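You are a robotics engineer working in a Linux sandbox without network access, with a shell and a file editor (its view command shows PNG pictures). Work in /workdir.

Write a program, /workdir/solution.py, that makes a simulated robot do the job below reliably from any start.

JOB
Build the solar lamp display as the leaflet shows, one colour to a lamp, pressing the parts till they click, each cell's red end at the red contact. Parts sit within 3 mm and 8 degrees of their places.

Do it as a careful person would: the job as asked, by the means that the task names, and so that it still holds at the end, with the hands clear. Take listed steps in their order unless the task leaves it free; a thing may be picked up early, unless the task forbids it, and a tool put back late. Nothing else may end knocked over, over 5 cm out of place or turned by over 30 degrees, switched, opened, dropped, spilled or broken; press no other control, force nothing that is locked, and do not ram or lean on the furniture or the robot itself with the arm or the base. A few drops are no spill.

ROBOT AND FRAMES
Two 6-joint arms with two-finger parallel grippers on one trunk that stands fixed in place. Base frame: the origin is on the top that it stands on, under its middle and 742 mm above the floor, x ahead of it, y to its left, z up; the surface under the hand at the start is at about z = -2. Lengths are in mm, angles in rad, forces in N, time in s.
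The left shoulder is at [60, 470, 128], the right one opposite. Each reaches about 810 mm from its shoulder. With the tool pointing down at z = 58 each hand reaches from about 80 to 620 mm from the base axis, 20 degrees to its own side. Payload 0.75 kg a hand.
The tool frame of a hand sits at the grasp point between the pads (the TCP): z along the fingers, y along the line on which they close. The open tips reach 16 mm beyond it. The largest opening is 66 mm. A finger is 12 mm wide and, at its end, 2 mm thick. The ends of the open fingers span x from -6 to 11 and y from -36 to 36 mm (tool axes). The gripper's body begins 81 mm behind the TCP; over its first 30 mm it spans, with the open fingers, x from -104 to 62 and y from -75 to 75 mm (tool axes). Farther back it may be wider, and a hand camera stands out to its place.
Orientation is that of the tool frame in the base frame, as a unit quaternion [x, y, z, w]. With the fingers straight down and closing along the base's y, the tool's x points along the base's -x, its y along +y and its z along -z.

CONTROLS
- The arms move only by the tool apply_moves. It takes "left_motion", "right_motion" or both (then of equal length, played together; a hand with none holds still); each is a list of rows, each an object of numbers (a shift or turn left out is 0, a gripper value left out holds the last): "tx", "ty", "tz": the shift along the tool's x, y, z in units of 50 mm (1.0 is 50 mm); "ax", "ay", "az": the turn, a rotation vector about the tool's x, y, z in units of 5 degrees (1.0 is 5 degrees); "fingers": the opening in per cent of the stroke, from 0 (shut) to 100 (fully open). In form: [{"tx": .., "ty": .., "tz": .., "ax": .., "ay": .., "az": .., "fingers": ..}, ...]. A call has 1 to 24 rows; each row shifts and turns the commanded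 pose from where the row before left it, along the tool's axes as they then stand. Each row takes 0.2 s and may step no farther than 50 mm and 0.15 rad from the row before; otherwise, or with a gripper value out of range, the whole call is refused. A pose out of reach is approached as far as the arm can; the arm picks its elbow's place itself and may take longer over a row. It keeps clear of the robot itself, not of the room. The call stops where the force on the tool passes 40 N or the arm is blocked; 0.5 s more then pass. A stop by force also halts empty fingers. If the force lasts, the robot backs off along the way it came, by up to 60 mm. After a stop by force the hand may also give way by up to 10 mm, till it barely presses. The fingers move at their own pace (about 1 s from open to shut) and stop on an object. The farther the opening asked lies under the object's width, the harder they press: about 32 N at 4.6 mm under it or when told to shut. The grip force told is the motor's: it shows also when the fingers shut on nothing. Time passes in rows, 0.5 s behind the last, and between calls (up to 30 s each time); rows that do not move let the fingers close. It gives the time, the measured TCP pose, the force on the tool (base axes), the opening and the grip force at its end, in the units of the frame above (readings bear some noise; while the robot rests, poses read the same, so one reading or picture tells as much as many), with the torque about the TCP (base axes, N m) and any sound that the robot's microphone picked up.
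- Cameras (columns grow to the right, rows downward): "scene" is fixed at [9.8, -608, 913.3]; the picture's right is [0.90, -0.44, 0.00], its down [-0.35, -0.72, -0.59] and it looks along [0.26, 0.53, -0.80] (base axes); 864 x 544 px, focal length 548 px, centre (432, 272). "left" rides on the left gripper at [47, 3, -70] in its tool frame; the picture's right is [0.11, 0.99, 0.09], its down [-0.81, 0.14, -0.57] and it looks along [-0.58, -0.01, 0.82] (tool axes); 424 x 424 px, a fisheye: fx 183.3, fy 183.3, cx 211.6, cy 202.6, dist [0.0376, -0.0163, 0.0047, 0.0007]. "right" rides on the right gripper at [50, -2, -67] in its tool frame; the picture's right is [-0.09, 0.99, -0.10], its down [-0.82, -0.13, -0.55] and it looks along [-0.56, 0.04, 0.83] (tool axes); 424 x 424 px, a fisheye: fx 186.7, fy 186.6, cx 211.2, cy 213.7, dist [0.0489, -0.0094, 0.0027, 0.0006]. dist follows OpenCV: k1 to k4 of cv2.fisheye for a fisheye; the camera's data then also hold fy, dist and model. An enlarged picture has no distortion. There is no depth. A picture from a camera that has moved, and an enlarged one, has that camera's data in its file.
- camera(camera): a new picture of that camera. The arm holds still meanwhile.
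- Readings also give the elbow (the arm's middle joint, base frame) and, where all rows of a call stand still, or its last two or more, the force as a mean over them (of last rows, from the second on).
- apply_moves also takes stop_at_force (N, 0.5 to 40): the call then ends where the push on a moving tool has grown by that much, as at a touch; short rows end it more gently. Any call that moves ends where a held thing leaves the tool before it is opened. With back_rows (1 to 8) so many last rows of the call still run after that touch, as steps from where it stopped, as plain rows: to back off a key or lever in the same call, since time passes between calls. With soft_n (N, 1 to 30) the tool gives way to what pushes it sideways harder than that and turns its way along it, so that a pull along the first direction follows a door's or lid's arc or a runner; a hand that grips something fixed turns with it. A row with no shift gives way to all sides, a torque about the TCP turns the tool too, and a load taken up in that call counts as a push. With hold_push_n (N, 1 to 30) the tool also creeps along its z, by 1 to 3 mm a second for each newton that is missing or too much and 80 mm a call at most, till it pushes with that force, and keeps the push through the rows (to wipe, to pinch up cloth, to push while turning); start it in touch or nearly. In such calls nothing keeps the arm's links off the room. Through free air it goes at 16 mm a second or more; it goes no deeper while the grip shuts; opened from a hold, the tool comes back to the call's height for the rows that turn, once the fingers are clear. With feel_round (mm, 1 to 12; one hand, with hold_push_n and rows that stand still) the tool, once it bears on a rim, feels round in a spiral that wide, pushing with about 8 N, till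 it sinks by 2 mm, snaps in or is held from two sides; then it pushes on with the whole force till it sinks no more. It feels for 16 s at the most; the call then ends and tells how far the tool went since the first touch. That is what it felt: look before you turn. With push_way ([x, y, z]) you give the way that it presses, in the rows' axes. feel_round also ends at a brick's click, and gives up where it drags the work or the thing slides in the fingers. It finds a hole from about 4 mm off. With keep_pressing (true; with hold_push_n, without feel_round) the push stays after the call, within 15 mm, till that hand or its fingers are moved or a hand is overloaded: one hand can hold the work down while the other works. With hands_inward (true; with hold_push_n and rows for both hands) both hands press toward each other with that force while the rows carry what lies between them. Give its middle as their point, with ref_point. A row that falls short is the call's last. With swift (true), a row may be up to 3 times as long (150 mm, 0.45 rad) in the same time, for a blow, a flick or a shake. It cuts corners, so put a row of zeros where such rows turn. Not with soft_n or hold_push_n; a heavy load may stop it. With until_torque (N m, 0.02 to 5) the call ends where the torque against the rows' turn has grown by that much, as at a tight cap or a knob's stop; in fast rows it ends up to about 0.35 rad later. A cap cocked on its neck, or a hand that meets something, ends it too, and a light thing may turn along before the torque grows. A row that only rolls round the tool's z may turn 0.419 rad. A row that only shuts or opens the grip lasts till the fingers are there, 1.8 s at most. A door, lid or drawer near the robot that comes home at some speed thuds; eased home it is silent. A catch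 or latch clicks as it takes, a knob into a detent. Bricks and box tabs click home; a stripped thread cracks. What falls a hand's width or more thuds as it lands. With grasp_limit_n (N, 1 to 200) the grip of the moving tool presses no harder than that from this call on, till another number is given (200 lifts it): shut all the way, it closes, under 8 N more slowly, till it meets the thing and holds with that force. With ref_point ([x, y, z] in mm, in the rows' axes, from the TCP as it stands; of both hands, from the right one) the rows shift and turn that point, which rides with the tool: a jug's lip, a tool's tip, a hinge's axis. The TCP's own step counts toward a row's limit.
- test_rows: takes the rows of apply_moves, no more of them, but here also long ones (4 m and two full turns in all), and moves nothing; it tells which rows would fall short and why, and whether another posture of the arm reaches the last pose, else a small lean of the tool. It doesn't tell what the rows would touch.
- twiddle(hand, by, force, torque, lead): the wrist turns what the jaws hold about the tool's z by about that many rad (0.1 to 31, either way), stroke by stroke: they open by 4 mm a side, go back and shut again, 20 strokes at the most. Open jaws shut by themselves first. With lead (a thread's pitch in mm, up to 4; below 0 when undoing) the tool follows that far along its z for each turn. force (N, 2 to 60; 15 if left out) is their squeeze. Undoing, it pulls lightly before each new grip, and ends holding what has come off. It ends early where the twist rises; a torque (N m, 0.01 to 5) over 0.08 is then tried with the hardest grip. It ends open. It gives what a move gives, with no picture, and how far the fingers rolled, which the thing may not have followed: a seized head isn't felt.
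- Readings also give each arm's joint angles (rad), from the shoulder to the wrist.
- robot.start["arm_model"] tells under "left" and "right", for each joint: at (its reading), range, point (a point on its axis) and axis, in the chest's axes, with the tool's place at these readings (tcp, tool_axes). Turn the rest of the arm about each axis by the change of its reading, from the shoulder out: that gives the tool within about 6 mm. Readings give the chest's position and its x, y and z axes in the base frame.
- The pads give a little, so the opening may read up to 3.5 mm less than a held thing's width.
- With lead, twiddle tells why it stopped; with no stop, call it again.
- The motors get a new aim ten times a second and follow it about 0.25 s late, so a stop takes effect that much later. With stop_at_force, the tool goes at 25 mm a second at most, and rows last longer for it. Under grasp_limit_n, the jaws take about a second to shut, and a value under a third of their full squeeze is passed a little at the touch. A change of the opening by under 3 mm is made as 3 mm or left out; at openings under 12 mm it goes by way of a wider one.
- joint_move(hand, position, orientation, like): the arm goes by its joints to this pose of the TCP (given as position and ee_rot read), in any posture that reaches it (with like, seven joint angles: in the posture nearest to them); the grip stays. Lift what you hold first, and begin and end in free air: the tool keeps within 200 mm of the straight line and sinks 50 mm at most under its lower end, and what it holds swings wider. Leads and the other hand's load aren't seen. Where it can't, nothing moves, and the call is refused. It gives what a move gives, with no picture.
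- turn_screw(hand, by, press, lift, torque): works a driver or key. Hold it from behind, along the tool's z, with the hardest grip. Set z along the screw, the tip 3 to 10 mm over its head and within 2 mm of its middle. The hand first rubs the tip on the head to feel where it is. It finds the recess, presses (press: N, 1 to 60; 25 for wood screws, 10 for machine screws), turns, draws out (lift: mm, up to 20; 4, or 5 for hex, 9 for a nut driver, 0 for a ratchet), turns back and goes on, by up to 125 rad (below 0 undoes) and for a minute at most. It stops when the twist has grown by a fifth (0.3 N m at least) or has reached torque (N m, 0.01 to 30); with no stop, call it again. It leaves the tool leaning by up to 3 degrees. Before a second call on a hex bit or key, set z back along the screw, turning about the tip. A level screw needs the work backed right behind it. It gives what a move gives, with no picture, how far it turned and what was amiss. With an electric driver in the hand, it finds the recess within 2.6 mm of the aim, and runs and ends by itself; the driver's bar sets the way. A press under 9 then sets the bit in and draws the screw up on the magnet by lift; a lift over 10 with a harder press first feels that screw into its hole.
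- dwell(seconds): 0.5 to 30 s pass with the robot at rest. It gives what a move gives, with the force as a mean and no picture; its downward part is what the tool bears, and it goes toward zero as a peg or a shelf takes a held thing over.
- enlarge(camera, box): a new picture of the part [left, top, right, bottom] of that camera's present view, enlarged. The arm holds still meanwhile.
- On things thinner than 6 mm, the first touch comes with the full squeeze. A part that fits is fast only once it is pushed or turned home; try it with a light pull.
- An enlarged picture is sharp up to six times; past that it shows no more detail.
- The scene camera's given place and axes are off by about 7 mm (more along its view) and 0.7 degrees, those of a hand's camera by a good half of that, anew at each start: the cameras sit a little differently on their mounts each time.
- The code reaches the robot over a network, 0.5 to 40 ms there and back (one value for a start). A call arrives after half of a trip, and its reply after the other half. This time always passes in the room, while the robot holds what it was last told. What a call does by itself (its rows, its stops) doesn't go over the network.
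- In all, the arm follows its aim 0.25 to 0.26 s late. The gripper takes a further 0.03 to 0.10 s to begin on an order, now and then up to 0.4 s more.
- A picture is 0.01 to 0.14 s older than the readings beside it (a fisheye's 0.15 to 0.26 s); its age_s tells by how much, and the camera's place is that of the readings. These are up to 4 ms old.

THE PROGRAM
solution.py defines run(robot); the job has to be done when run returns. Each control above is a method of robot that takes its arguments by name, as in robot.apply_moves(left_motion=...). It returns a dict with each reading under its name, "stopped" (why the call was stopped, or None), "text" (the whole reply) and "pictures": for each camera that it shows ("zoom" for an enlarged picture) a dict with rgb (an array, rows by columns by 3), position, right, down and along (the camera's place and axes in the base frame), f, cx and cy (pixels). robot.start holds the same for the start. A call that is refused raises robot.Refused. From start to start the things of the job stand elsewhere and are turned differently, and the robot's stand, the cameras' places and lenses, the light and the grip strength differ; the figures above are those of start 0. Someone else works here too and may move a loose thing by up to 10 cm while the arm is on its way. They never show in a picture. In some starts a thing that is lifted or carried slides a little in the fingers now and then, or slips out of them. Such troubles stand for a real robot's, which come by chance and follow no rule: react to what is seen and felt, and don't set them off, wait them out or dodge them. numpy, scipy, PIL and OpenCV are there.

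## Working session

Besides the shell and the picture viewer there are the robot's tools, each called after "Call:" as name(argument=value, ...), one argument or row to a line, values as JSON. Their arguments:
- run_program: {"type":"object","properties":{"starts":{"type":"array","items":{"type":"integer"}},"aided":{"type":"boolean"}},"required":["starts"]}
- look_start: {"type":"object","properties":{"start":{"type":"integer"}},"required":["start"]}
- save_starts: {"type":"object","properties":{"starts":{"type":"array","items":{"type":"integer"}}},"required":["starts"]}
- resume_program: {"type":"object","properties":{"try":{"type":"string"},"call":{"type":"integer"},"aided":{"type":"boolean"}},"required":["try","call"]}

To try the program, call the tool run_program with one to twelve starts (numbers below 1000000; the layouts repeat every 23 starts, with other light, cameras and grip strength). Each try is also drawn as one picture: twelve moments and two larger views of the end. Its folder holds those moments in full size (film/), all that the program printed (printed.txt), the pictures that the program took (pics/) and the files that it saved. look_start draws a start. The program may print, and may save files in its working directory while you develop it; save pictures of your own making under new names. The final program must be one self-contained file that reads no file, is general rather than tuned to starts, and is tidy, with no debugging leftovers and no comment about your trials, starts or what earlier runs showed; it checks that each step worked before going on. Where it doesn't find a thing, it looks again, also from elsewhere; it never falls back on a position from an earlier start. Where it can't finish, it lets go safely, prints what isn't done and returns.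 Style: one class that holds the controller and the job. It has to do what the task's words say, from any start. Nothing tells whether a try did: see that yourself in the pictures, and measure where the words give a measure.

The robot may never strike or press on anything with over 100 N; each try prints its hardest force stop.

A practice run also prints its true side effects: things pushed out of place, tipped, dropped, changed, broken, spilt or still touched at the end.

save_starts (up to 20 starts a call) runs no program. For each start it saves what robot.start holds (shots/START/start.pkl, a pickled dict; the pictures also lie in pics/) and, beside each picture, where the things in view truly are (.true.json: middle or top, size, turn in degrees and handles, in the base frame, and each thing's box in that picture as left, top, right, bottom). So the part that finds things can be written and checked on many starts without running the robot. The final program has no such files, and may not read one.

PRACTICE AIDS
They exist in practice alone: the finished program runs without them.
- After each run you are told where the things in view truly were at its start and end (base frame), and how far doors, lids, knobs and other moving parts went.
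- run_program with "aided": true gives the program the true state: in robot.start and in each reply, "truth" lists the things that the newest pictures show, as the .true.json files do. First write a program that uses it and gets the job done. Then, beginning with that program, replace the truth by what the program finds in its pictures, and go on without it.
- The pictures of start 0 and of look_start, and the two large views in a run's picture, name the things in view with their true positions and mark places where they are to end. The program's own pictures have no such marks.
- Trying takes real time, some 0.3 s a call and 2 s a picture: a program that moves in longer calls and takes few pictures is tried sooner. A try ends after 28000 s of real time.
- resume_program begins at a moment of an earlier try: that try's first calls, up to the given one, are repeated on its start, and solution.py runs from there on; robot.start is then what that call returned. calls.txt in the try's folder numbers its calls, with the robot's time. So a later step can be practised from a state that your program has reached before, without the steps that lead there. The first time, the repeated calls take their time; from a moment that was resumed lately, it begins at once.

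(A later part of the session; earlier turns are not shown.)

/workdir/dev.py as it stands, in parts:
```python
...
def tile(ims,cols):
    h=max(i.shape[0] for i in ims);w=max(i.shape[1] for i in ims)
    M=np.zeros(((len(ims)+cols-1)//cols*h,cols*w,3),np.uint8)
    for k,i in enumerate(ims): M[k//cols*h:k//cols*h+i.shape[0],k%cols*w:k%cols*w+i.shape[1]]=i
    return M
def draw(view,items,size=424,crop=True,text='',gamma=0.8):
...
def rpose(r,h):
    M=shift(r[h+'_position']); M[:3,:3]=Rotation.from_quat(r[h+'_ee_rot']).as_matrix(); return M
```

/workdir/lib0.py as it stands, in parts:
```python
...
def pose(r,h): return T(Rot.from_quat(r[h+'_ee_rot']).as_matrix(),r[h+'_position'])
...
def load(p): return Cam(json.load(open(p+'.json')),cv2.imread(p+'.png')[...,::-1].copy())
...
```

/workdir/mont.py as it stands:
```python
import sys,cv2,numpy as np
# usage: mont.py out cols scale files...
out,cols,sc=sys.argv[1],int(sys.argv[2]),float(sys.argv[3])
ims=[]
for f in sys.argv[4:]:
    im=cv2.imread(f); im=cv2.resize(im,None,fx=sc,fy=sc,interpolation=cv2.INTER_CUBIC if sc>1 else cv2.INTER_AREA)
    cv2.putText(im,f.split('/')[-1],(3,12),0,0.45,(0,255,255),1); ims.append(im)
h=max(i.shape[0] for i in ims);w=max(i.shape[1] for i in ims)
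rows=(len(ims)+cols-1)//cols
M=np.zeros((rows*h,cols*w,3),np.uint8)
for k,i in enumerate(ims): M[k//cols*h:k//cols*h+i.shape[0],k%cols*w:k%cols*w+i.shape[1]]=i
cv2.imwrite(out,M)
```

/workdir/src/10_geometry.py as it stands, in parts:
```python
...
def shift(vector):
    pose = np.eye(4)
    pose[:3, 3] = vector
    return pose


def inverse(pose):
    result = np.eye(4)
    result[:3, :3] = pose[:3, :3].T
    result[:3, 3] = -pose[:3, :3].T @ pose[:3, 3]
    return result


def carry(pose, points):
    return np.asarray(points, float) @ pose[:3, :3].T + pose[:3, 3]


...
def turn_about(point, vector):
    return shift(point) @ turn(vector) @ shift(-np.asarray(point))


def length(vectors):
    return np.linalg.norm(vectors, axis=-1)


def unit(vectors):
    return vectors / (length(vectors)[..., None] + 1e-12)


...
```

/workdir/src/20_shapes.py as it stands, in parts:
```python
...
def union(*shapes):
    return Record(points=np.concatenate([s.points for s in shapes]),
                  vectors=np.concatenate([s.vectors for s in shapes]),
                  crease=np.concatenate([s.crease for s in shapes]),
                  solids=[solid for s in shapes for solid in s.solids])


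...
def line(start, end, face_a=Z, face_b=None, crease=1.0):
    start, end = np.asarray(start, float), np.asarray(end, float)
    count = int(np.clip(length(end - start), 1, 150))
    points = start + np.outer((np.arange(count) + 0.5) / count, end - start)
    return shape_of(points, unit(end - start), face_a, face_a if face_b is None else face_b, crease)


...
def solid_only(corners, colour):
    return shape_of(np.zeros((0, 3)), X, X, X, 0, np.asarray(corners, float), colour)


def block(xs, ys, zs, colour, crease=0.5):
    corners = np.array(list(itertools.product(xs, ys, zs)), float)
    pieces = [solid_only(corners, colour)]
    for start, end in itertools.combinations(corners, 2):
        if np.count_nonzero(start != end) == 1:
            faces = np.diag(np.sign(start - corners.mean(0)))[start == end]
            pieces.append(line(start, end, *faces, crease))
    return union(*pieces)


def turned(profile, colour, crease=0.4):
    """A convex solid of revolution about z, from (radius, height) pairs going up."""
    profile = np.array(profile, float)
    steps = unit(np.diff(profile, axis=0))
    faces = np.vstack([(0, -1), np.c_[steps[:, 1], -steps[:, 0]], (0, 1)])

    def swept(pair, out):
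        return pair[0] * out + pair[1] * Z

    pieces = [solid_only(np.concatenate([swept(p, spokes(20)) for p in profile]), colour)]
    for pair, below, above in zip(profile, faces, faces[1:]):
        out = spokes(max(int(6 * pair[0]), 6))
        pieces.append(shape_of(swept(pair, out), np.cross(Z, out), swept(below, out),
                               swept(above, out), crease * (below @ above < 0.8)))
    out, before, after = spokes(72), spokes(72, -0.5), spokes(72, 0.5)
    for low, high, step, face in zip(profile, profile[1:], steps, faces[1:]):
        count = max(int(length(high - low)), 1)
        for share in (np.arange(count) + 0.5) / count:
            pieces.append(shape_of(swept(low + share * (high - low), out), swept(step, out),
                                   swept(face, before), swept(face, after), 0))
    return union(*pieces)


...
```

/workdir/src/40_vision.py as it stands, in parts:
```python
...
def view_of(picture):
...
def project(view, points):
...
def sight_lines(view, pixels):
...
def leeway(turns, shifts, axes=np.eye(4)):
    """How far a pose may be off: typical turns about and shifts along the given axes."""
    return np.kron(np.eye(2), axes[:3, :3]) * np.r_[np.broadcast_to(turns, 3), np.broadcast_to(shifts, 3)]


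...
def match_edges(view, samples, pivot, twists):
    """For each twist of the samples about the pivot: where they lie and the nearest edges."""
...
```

View /workdir/v/a.png

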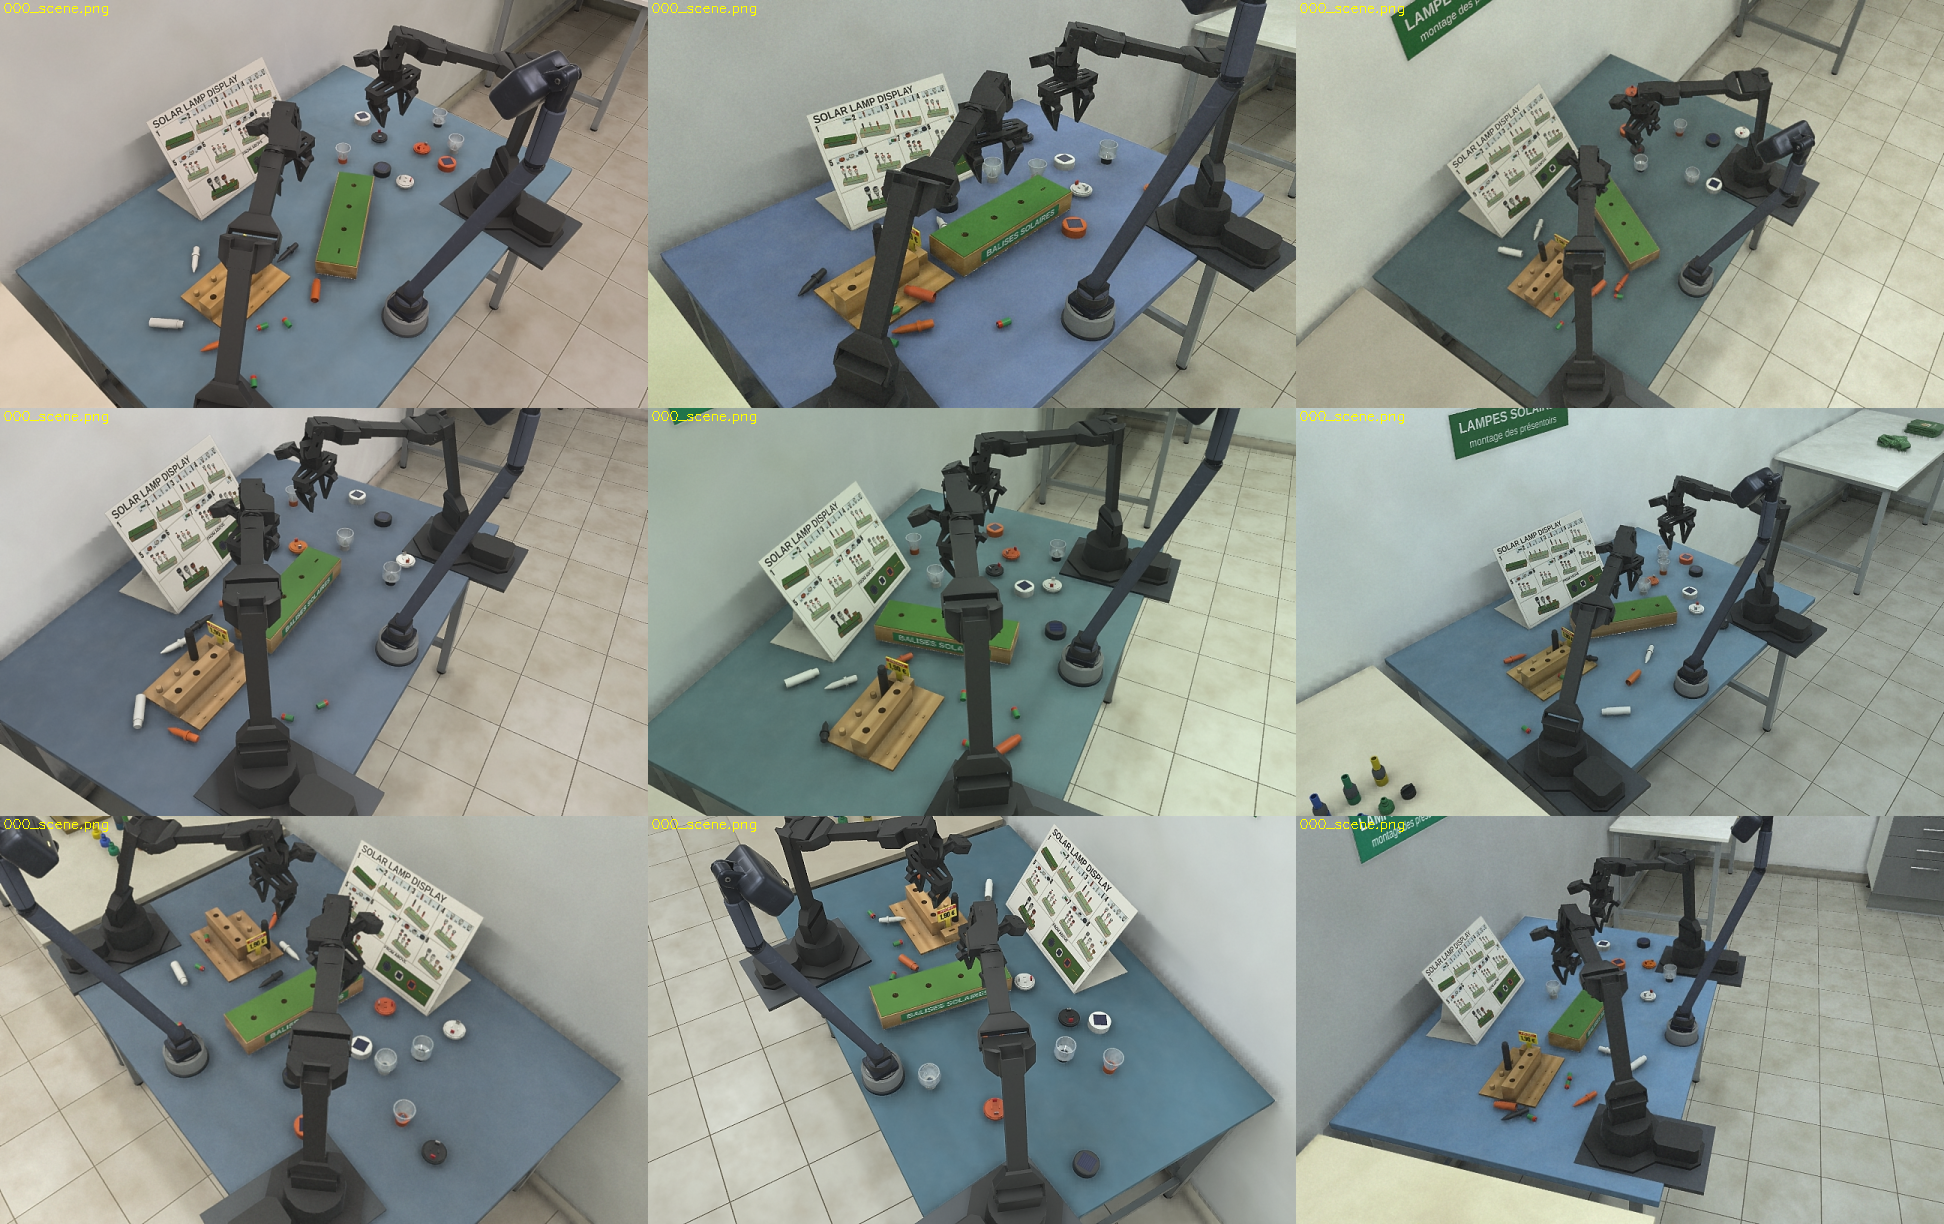

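```bash
cd /workdir; python mont.py v/b.png 4 1 runs/010_start0/pics/{008,015,022,029,050,057,065,072,152,159,179,180}_*.png
```

```text
(no output)
```

View /workdir/v/b.png

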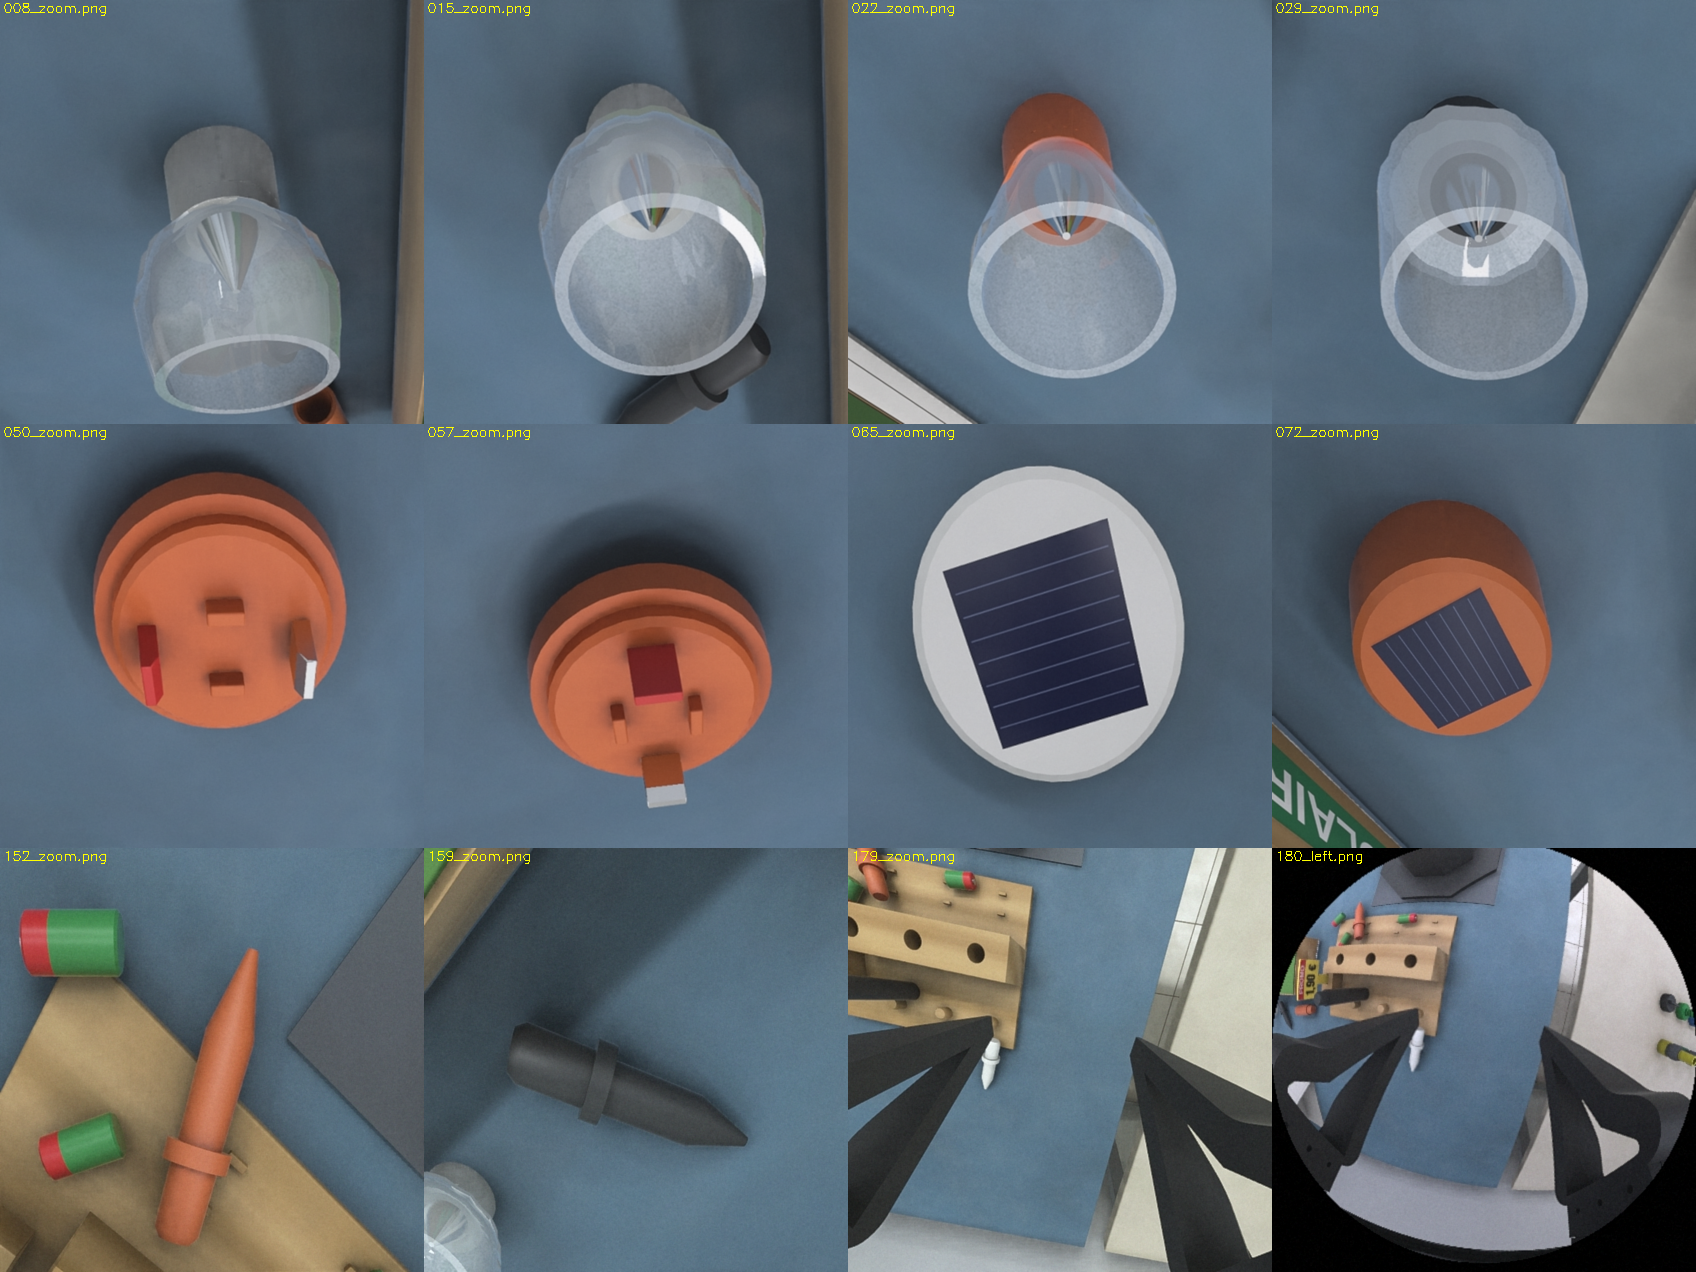

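View /workdir/runs/003_start0/pics/009_zoom.png

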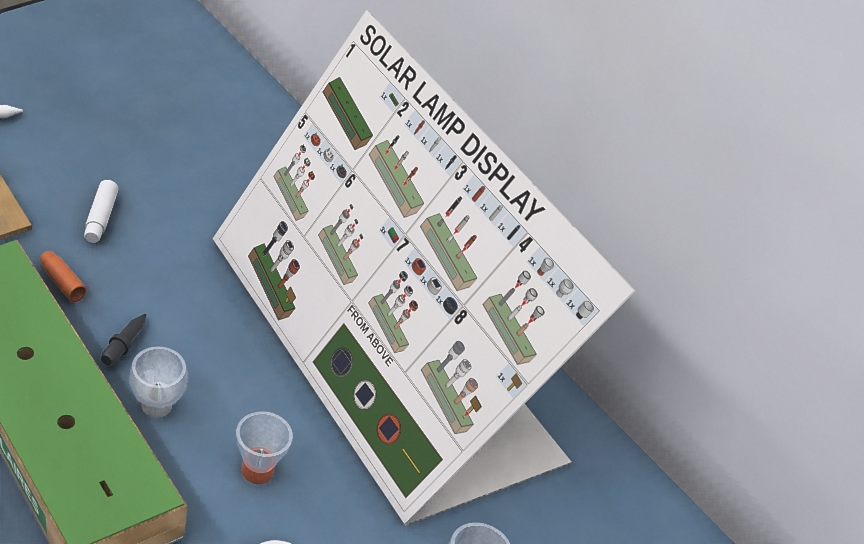

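```bash
cd /workdir; python - <<'E'
import pickle
s=pickle.load(open('shots/0/start.pkl','rb'))
print(s.keys()); print(s['text'][:1500]); print(s['arm_model']['left']); print({k:v for k,v in s['pictures']['left'].items() if k!='rgb'})
E
cat rect.py
```

```text
dict_keys(['stopped', 'text', 't', 'left_position', 'left_ee_rot', 'left_force', 'left_moment', 'left_finger_gap', 'left_grasp_force', 'left_joint angles', 'left_elbow', 'right_position', 'right_ee_rot', 'right_force', 'right_moment', 'right_finger_gap', 'right_grasp_force', 'right_joint angles', 'right_elbow', 'chest position', 'chest axes', 'pictures', 'arm_model'])
t: 0.0
left_position: [355.5, 220.2, 231.7]
left_ee_rot: [0.002, 1.0, 0.007, -0.009]
left_force: [-0.2, 0.1, -0.5]
left_moment: [-0.03, -0.04, -0.02]
left_finger_gap: 65.9
left_grasp_force: 0.1
left_joint angles: [0.702, 0.108, 0.0, 1.424, 0.0, 1.632, 0.698]
left_elbow: [129.9, 411.0, 419.9]
right_position: [342.5, -77.0, 230.3]
right_ee_rot: [-0.004, 1.0, -0.009, -0.007]
right_force: [0.0, -0.6, -0.6]
right_moment: [-0.03, 0.01, -0.02]
right_finger_gap: 65.9
right_grasp_force: 0.0
right_joint angles: [0.948, 0.501, 0.0, 0.841, 0.002, 1.822, 0.939]
right_elbow: [174.9, -311.0, 362.0]
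chest position: [0.3, 0.0, 128.0]
chest axes: [[1.0, -0.0004, 0.0], [0.0004, 1.0, 0.0], [0.0, 0.0, 1.0]]
{'at': [0.70162, 0.10821, 0.0, 1.42384, 0.00035, 1.63258, 0.69831], 'range': [[-3.05433, 3.05433], [-1.81514, 1.22173], [0.0, 0.0], [0.03491, 3.10669], [-3.05433, 3.05433], [-1.8326, 2.19911], [-3.05433, 3.05433]], 'point': [[60.0, 470.0, -48.0], [60.0, 470.0, 0.0], [60.0, 470.0, 0.0], [129.9, 410.9, 291.9], [282.6, 281.9, 299.6], [358.9, 217.4, 303.5], [357.1, 218.9, 198.8]], 'axis': [[0.0, 0.0, -1.0], [0.6455, 0.7638, 0.0], [0.0, 0.0, 0.0], [0.6455, 0.7638, 0.0], [-0.7632, 0.645, -0.0389], [0.6455, 0.7638, -0.0004], [0.0177, -0.0145, 0.9997]], 'slides': [False, False, False, False, False, False, False], 'tcp': [355.4, 220.3, 103.8], 'tool_axes': [[-0.9999, 0.0024, 0.017], [0.0027, 0.9999, 0.0144], [-0.0169, 0.0145, -0.9998]]}
{'position': array([308.4, 221.6, 302.2]), 'right': array([-0.1034,  0.9922, -0.07  ]), 'down': array([0.8201, 0.1248, 0.5584]), 'along': array([ 5.628e-01,  3.000e-04, -8.266e-01]), 'f': 183.3, 'cx': 211.6, 'cy': 202.6, 'fy': 183.3, 'dist': array([ 0.0376, -0.0163,  0.0047,  0.0007]), 'model': 'fisheye', 'age_s': 0.24}
import cv2,json,numpy as np
d='runs/004_start0/pics/'
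# corners in original scene px
c0=json.load(open('runs/003_start0/pics/009_zoom.json'))
k=2592/2576
C=np.array([[1223,551],[1489,828],[1262,1061],[1070,777]])*k-[864,544]
N=(C-[c0['cx'],c0['cy']])/c0['f']
W,H=1800,1400
Hm=cv2.getPerspectiveTransform(np.float32([[0,0],[W,0],[W,H],[0,H]]),np.float32(N))
out=np.zeros((H,W,3),np.uint8)
for f in ['../../003_start0/pics/009']+['%03d'%i for i in range(9,14)]:
    c=json.load(open(d+f+'_zoom.json')); im=cv2.imread(d+f+'_zoom.png')
    K=np.array([[c['f'],0,c['cx']],[0,c['f'],c['cy']],[0,0,1]])
    w=cv2.warpPerspective(im,K@Hm,(W,H),flags=cv2.WARP_INVERSE_MAP|cv2.INTER_CUBIC)
    m=cv2.warpPerspective(np.ones(im.shape[:2],np.uint8),K@Hm,(W,H),flags=cv2.WARP_INVERSE_MAP|cv2.INTER_NEAREST)
    m=cv2.erode(m,np.ones((9,9)))
    out[m>0]=w[m>0]
cv2.imwrite('v/b.png',out)
```

```bash
cd /workdir; export OPENBLAS_NUM_THREADS=1; python - <<'E'
import re
s=open('src/20_shapes.py').read()
old=s[s.index("def block("):s.index("def turned(")]
new='''def block(xs, ys, zs, colour, crease=0.5, top=None):
    """A box. With other x and y spans for its top, it tapers."""
    bits = np.array(list(itertools.product((0, 1), repeat=3)))
    spans = ((xs, ys), top or (xs, ys))
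    corners = np.array([(spans[k][0][i], spans[k][1][j], zs[k]) for i, j, k in bits], float)

    def normal(axis, side):
        a, b, c, d = corners[bits[:, axis] == side]
        across = unit(np.cross(d - a, c - b))
        return across * np.sign(across @ (a - corners.mean(0)))

    pieces = [solid_only(corners, colour)]
    for i, j in itertools.combinations(range(8), 2):
        faces = [normal(axis, bits[i, axis]) for axis in np.flatnonzero(bits[i] == bits[j])]
        if len(faces) == 2:
            pieces.append(line(corners[i], corners[j], *faces, crease))
    return union(*pieces)


'''
open('src/20_shapes.py','w').write(s.replace(old,new))
E
cat > f1.py <<'E'
from dev import *
L=pickle.load(open('runs/010_start0/log.pkl','rb'))
print(L[24][1]['left_joint angles'],L[24][1]['left_position'],L[24][1]['left_ee_rot'])
ims=[]
for i in (24,26,28,30,32,34):
    t,r,p=L[i]; h=t[4:]
    v=view_of(p['pictures']['zoom']); g=r[h+'_finger_gap']; print(h,g)
    f=union(*[block((-17,12),(s*(g/2+3.2),s*(g/2+15)),(-20,16),'black',0.3,top=((-5,5.5),(s*g/2,s*(g/2+1.5)))) for s in (1,-1)])
    ims.append(draw(v,[(f,rpose(r,h))],620,crop=False,gamma=0.5))
cv2.imwrite('v/a.png',tile(ims,3))
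E
python f1.py
```

```text
[-0.37, -0.005, 0.0, 1.723, -0.112, 1.724, -0.375] [328.0, 597.5, 194.6] [0.002, 0.987, -0.002, -0.159]
left 65.9
left 40.0
left 16.9
right 65.9
right 40.0
right 16.9
```

View /workdir/v/a.png

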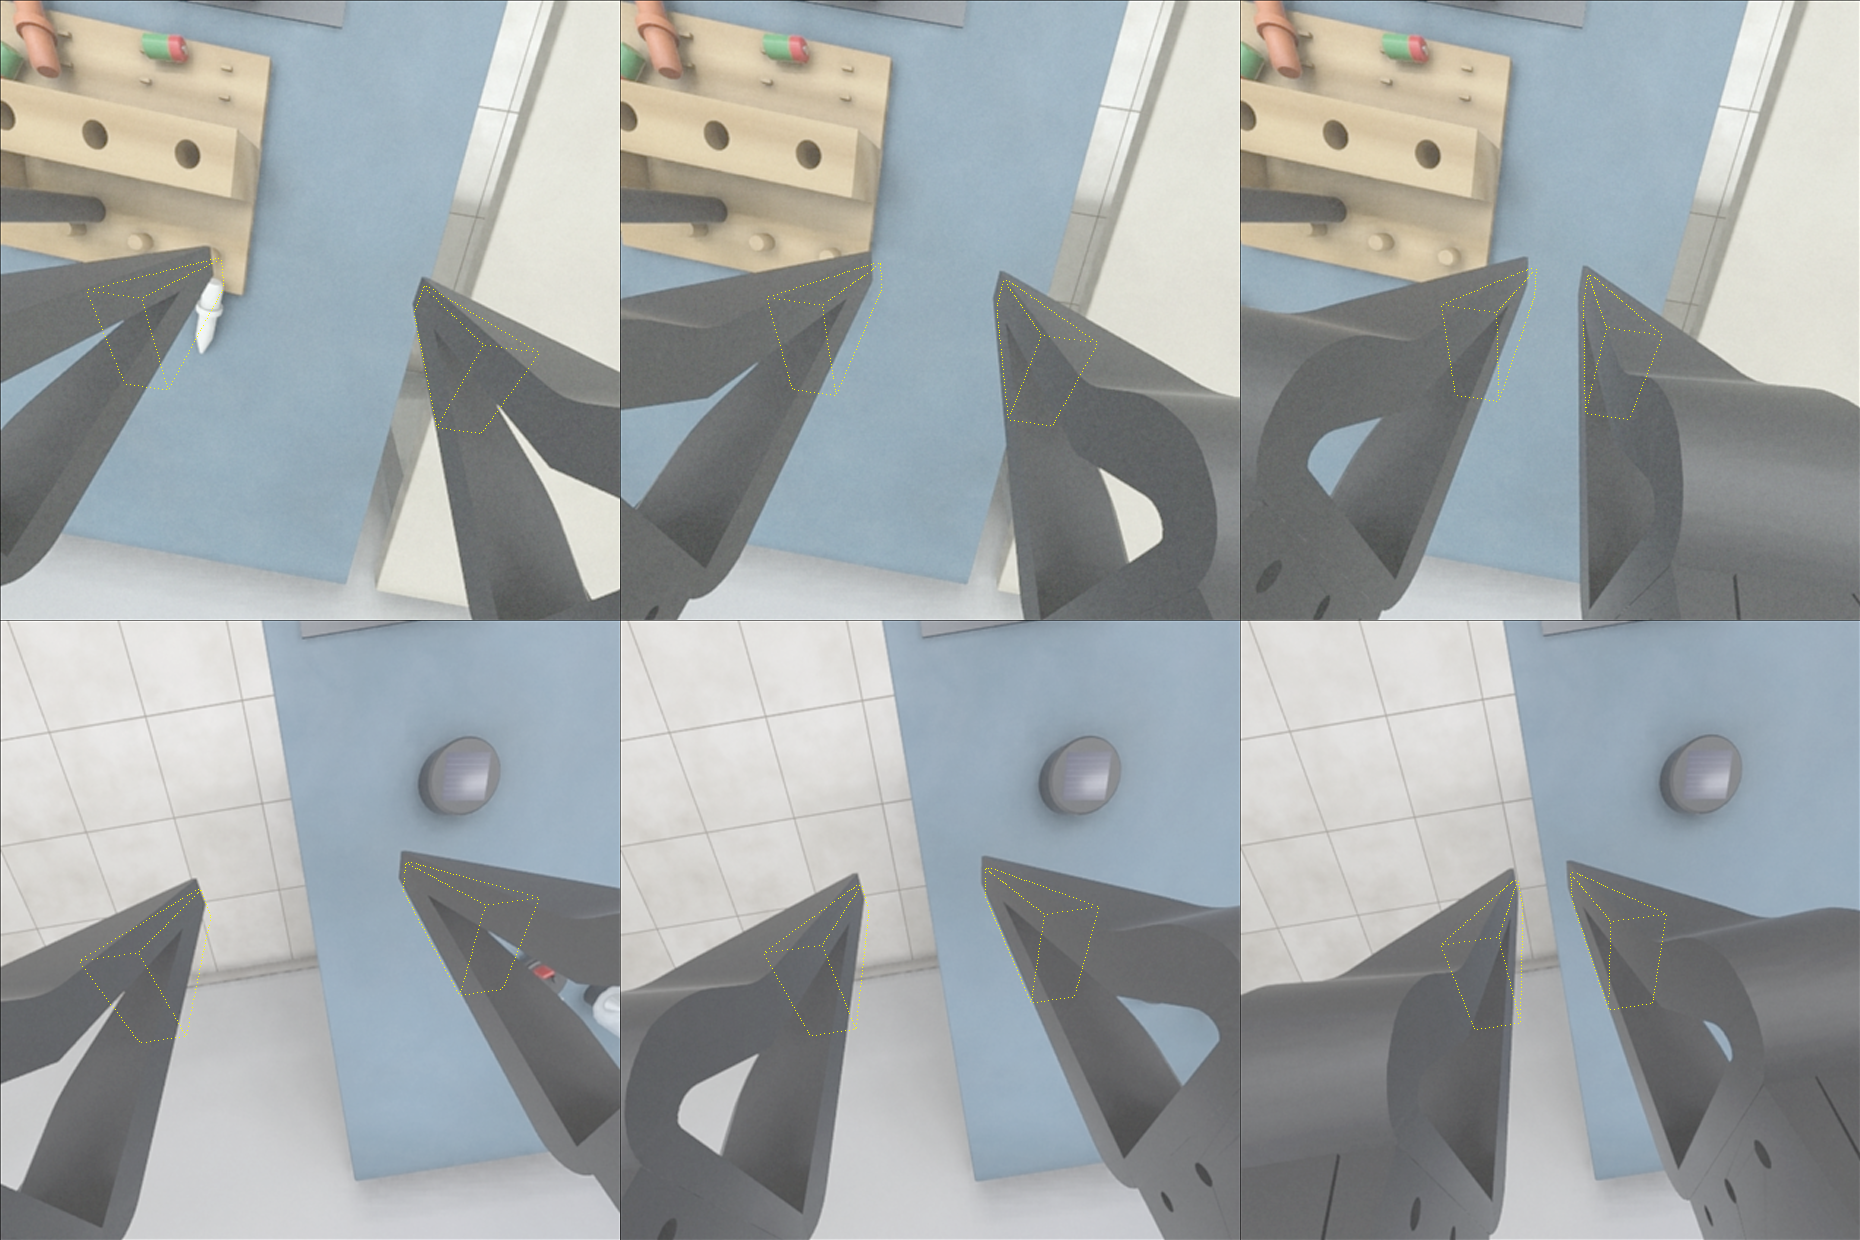

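```bash
cd /workdir; export OPENBLAS_NUM_THREADS=1; cat > f1.py <<'E'
from dev import *
L=pickle.load(open('runs/010_start0/log.pkl','rb'))
O=[]
def tv(p,r,h):
    v=view_of(p); v.pose=inverse(rpose(r,h))@v.pose; return v
for i in (24,26,28,30,32,34):
    t,r,p=L[i]; h=t[4:]
    O.append([tv(p['pictures']['zoom'],r,h),r[h+'_finger_gap'],int(h=='right')])
for s in range(12):
    r=pickle.load(open('shots/%d/start.pkl'%s,'rb'))
    for k,h in enumerate(('left','right')): O.append([tv(r['pictures'][h],r,h),r[h+'_finger_gap'],2*s+k])
def segs(x,g):
    xa,xb,ya,za,t,xc,yc,xd,yd=x
    S=np.array([[(xa,ya,za),(xb,ya,za)],[(xa,t,za),(xc,yc,-32)],[(xb,ya,za),(xd,yd,-45)],[(xa,ya,za),(xa,t,za)]])+(0,g/2,0)
    return np.concatenate([S,S*(1,-1,1)])
def shp(x,g): return union(*[line(a,b,X) for a,b in segs(x,g)])
x=np.array([5.5,-5,0,16,1.5,13,19,-24,5.3]); tw=np.zeros((24,6))
def P(t): return shift(t[3:])@turn_about([50,0,-68],t[:3])
for it in range(3):
    T=[];sc=[]
    for v,g,k in O:
        r=fit(shp(x,g),[v],P(tw[k]),leeway(1.5*DEG if it==0 else .5*DEG,4 if it==0 else 1),guesses=2000); sc.append(r.score)
        t=[]
        for j,(a,b) in enumerate(segs(x,g)):
            n=int(max(3,length(project(v,a)-project(v,b))/2)); pts=a+np.outer(np.linspace(.15,.85,n) if j%4 in(0,3) else np.linspace(.04,1,n),b-a)
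            m=match_edges(v,(carry(r.pose,pts),np.tile(unit(b-a),(n,1)),np.ones(n)),np.zeros(3),np.zeros((1,6))); ok=(m.distance[0]<[5,2.5,1.5][it])&(j%4!=3)
            t.append((m.pixels+m.normals*m.across[...,None])[0][ok])
        T.append([sight_lines(v,u) for u in t])
    def res(z):
        out=[]; tw=z[9:].reshape(24,6)
        for (v,g,k),t in zip(O,T):
            S=carry(P(tw[k]),segs(z[:9],g))-v.pose[:3,3]
            for (a,b),d in zip(S,t): out.append(d@unit(np.cross(a,b))*v.focal[0]*(1 if v.bend is None else 0.5))
        return np.r_[np.concatenate(out),(tw/([.4*DEG]*3+[2.5]*3)).ravel()]
    o=least_squares(res,np.r_[x,tw.ravel()],loss='soft_l1',x_scale='jac',max_nfev=12); x=o.x[:9]; tw=o.x[9:].reshape(24,6)
    print(x,np.std(o.fun[:-144]),np.array(sc))
print(tw[:8]*([57.3]*3+[1]*3),tw.std(0)*([57.3]*3+[1]*3),tw.mean(0))
print(np.array([v.pose[:3,3] for v,g,k in O[6:]]).std(0),np.array([(inverse(P(tw[k]))@v.pose)[:3,3] for v,g,k in O[6:]]).std(0),np.array([(inverse(P(tw[k]))@v.pose)[:3,3] for v,g,k in O[6:]]).mean(0))
cv2.imwrite('v/a.png',tile([draw(v,[(shp(x,g),P(tw[k]))],424,crop=False,gamma=.5) for v,g,k in O[0:12:2]],3))
E
time python f1.py
```

```text
[  7.    -3.14  -0.01  14.55   0.99  16.03  22.91 -23.87   5.89] 0.2823510843626582 [0.61 0.61 0.77 0.65 0.65 0.83 0.61 0.66 0.59 0.64 0.6  0.66 0.6  0.59 0.61 0.64 0.6  0.66 0.63 0.66 0.6  0.64 0.64 0.61 0.66 0.61 0.67 0.65 0.65 0.65]
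[  9.1   -1.13  -0.02  16.81   0.92  18.71  22.89 -23.48   6.24] 0.15344898632383774 [0.9  0.89 0.9  0.94 0.95 0.93 0.9  0.92 0.91 0.91 0.81 0.92 0.86 0.88 0.85 0.89 0.82 0.92 0.89 0.92 0.89 0.87 0.85 0.9  0.88 0.91 0.92 0.92 0.9  0.94]
[  9.12  -1.12  -0.03  16.79   0.9   18.7   22.86 -23.49   6.25] 0.14585002926916288 [0.91 0.89 0.9  0.95 0.95 0.93 0.9  0.92 0.92 0.91 0.82 0.92 0.87 0.88 0.86 0.9  0.82 0.92 0.89 0.92 0.89 0.88 0.87 0.9  0.89 0.91 0.92 0.92 0.9  0.94]
[[-0.27  0.21  0.38  0.69 -2.45 -3.09]
 [ 0.01 -0.35  0.01  0.34 -0.92  1.78]
 [ 0.24  0.13  0.13  7.51 -2.   -9.  ]
 [-0.33  0.45  0.03 -1.96 -2.51  2.37]
 [ 0.01  0.    0.02 -1.39  1.87  4.04]
 [-0.29 -0.1  -0.14  0.66  2.91  1.03]
 [ 0.08  0.09  0.08  1.   -1.22 -1.61]
 [ 0.06 -0.07 -0.15  3.63 -4.69 -8.95]] [0.19 0.18 0.19 2.92 2.51 3.92] [-0.    0.    0.    0.05 -0.15 -0.36]
[3.58 3.6  2.04] [5.44 5.01 4.78] [ 49.99  -0.54 -68.76]
real	0m30.691s
user	0m29.715s
sys	0m0.880s
```

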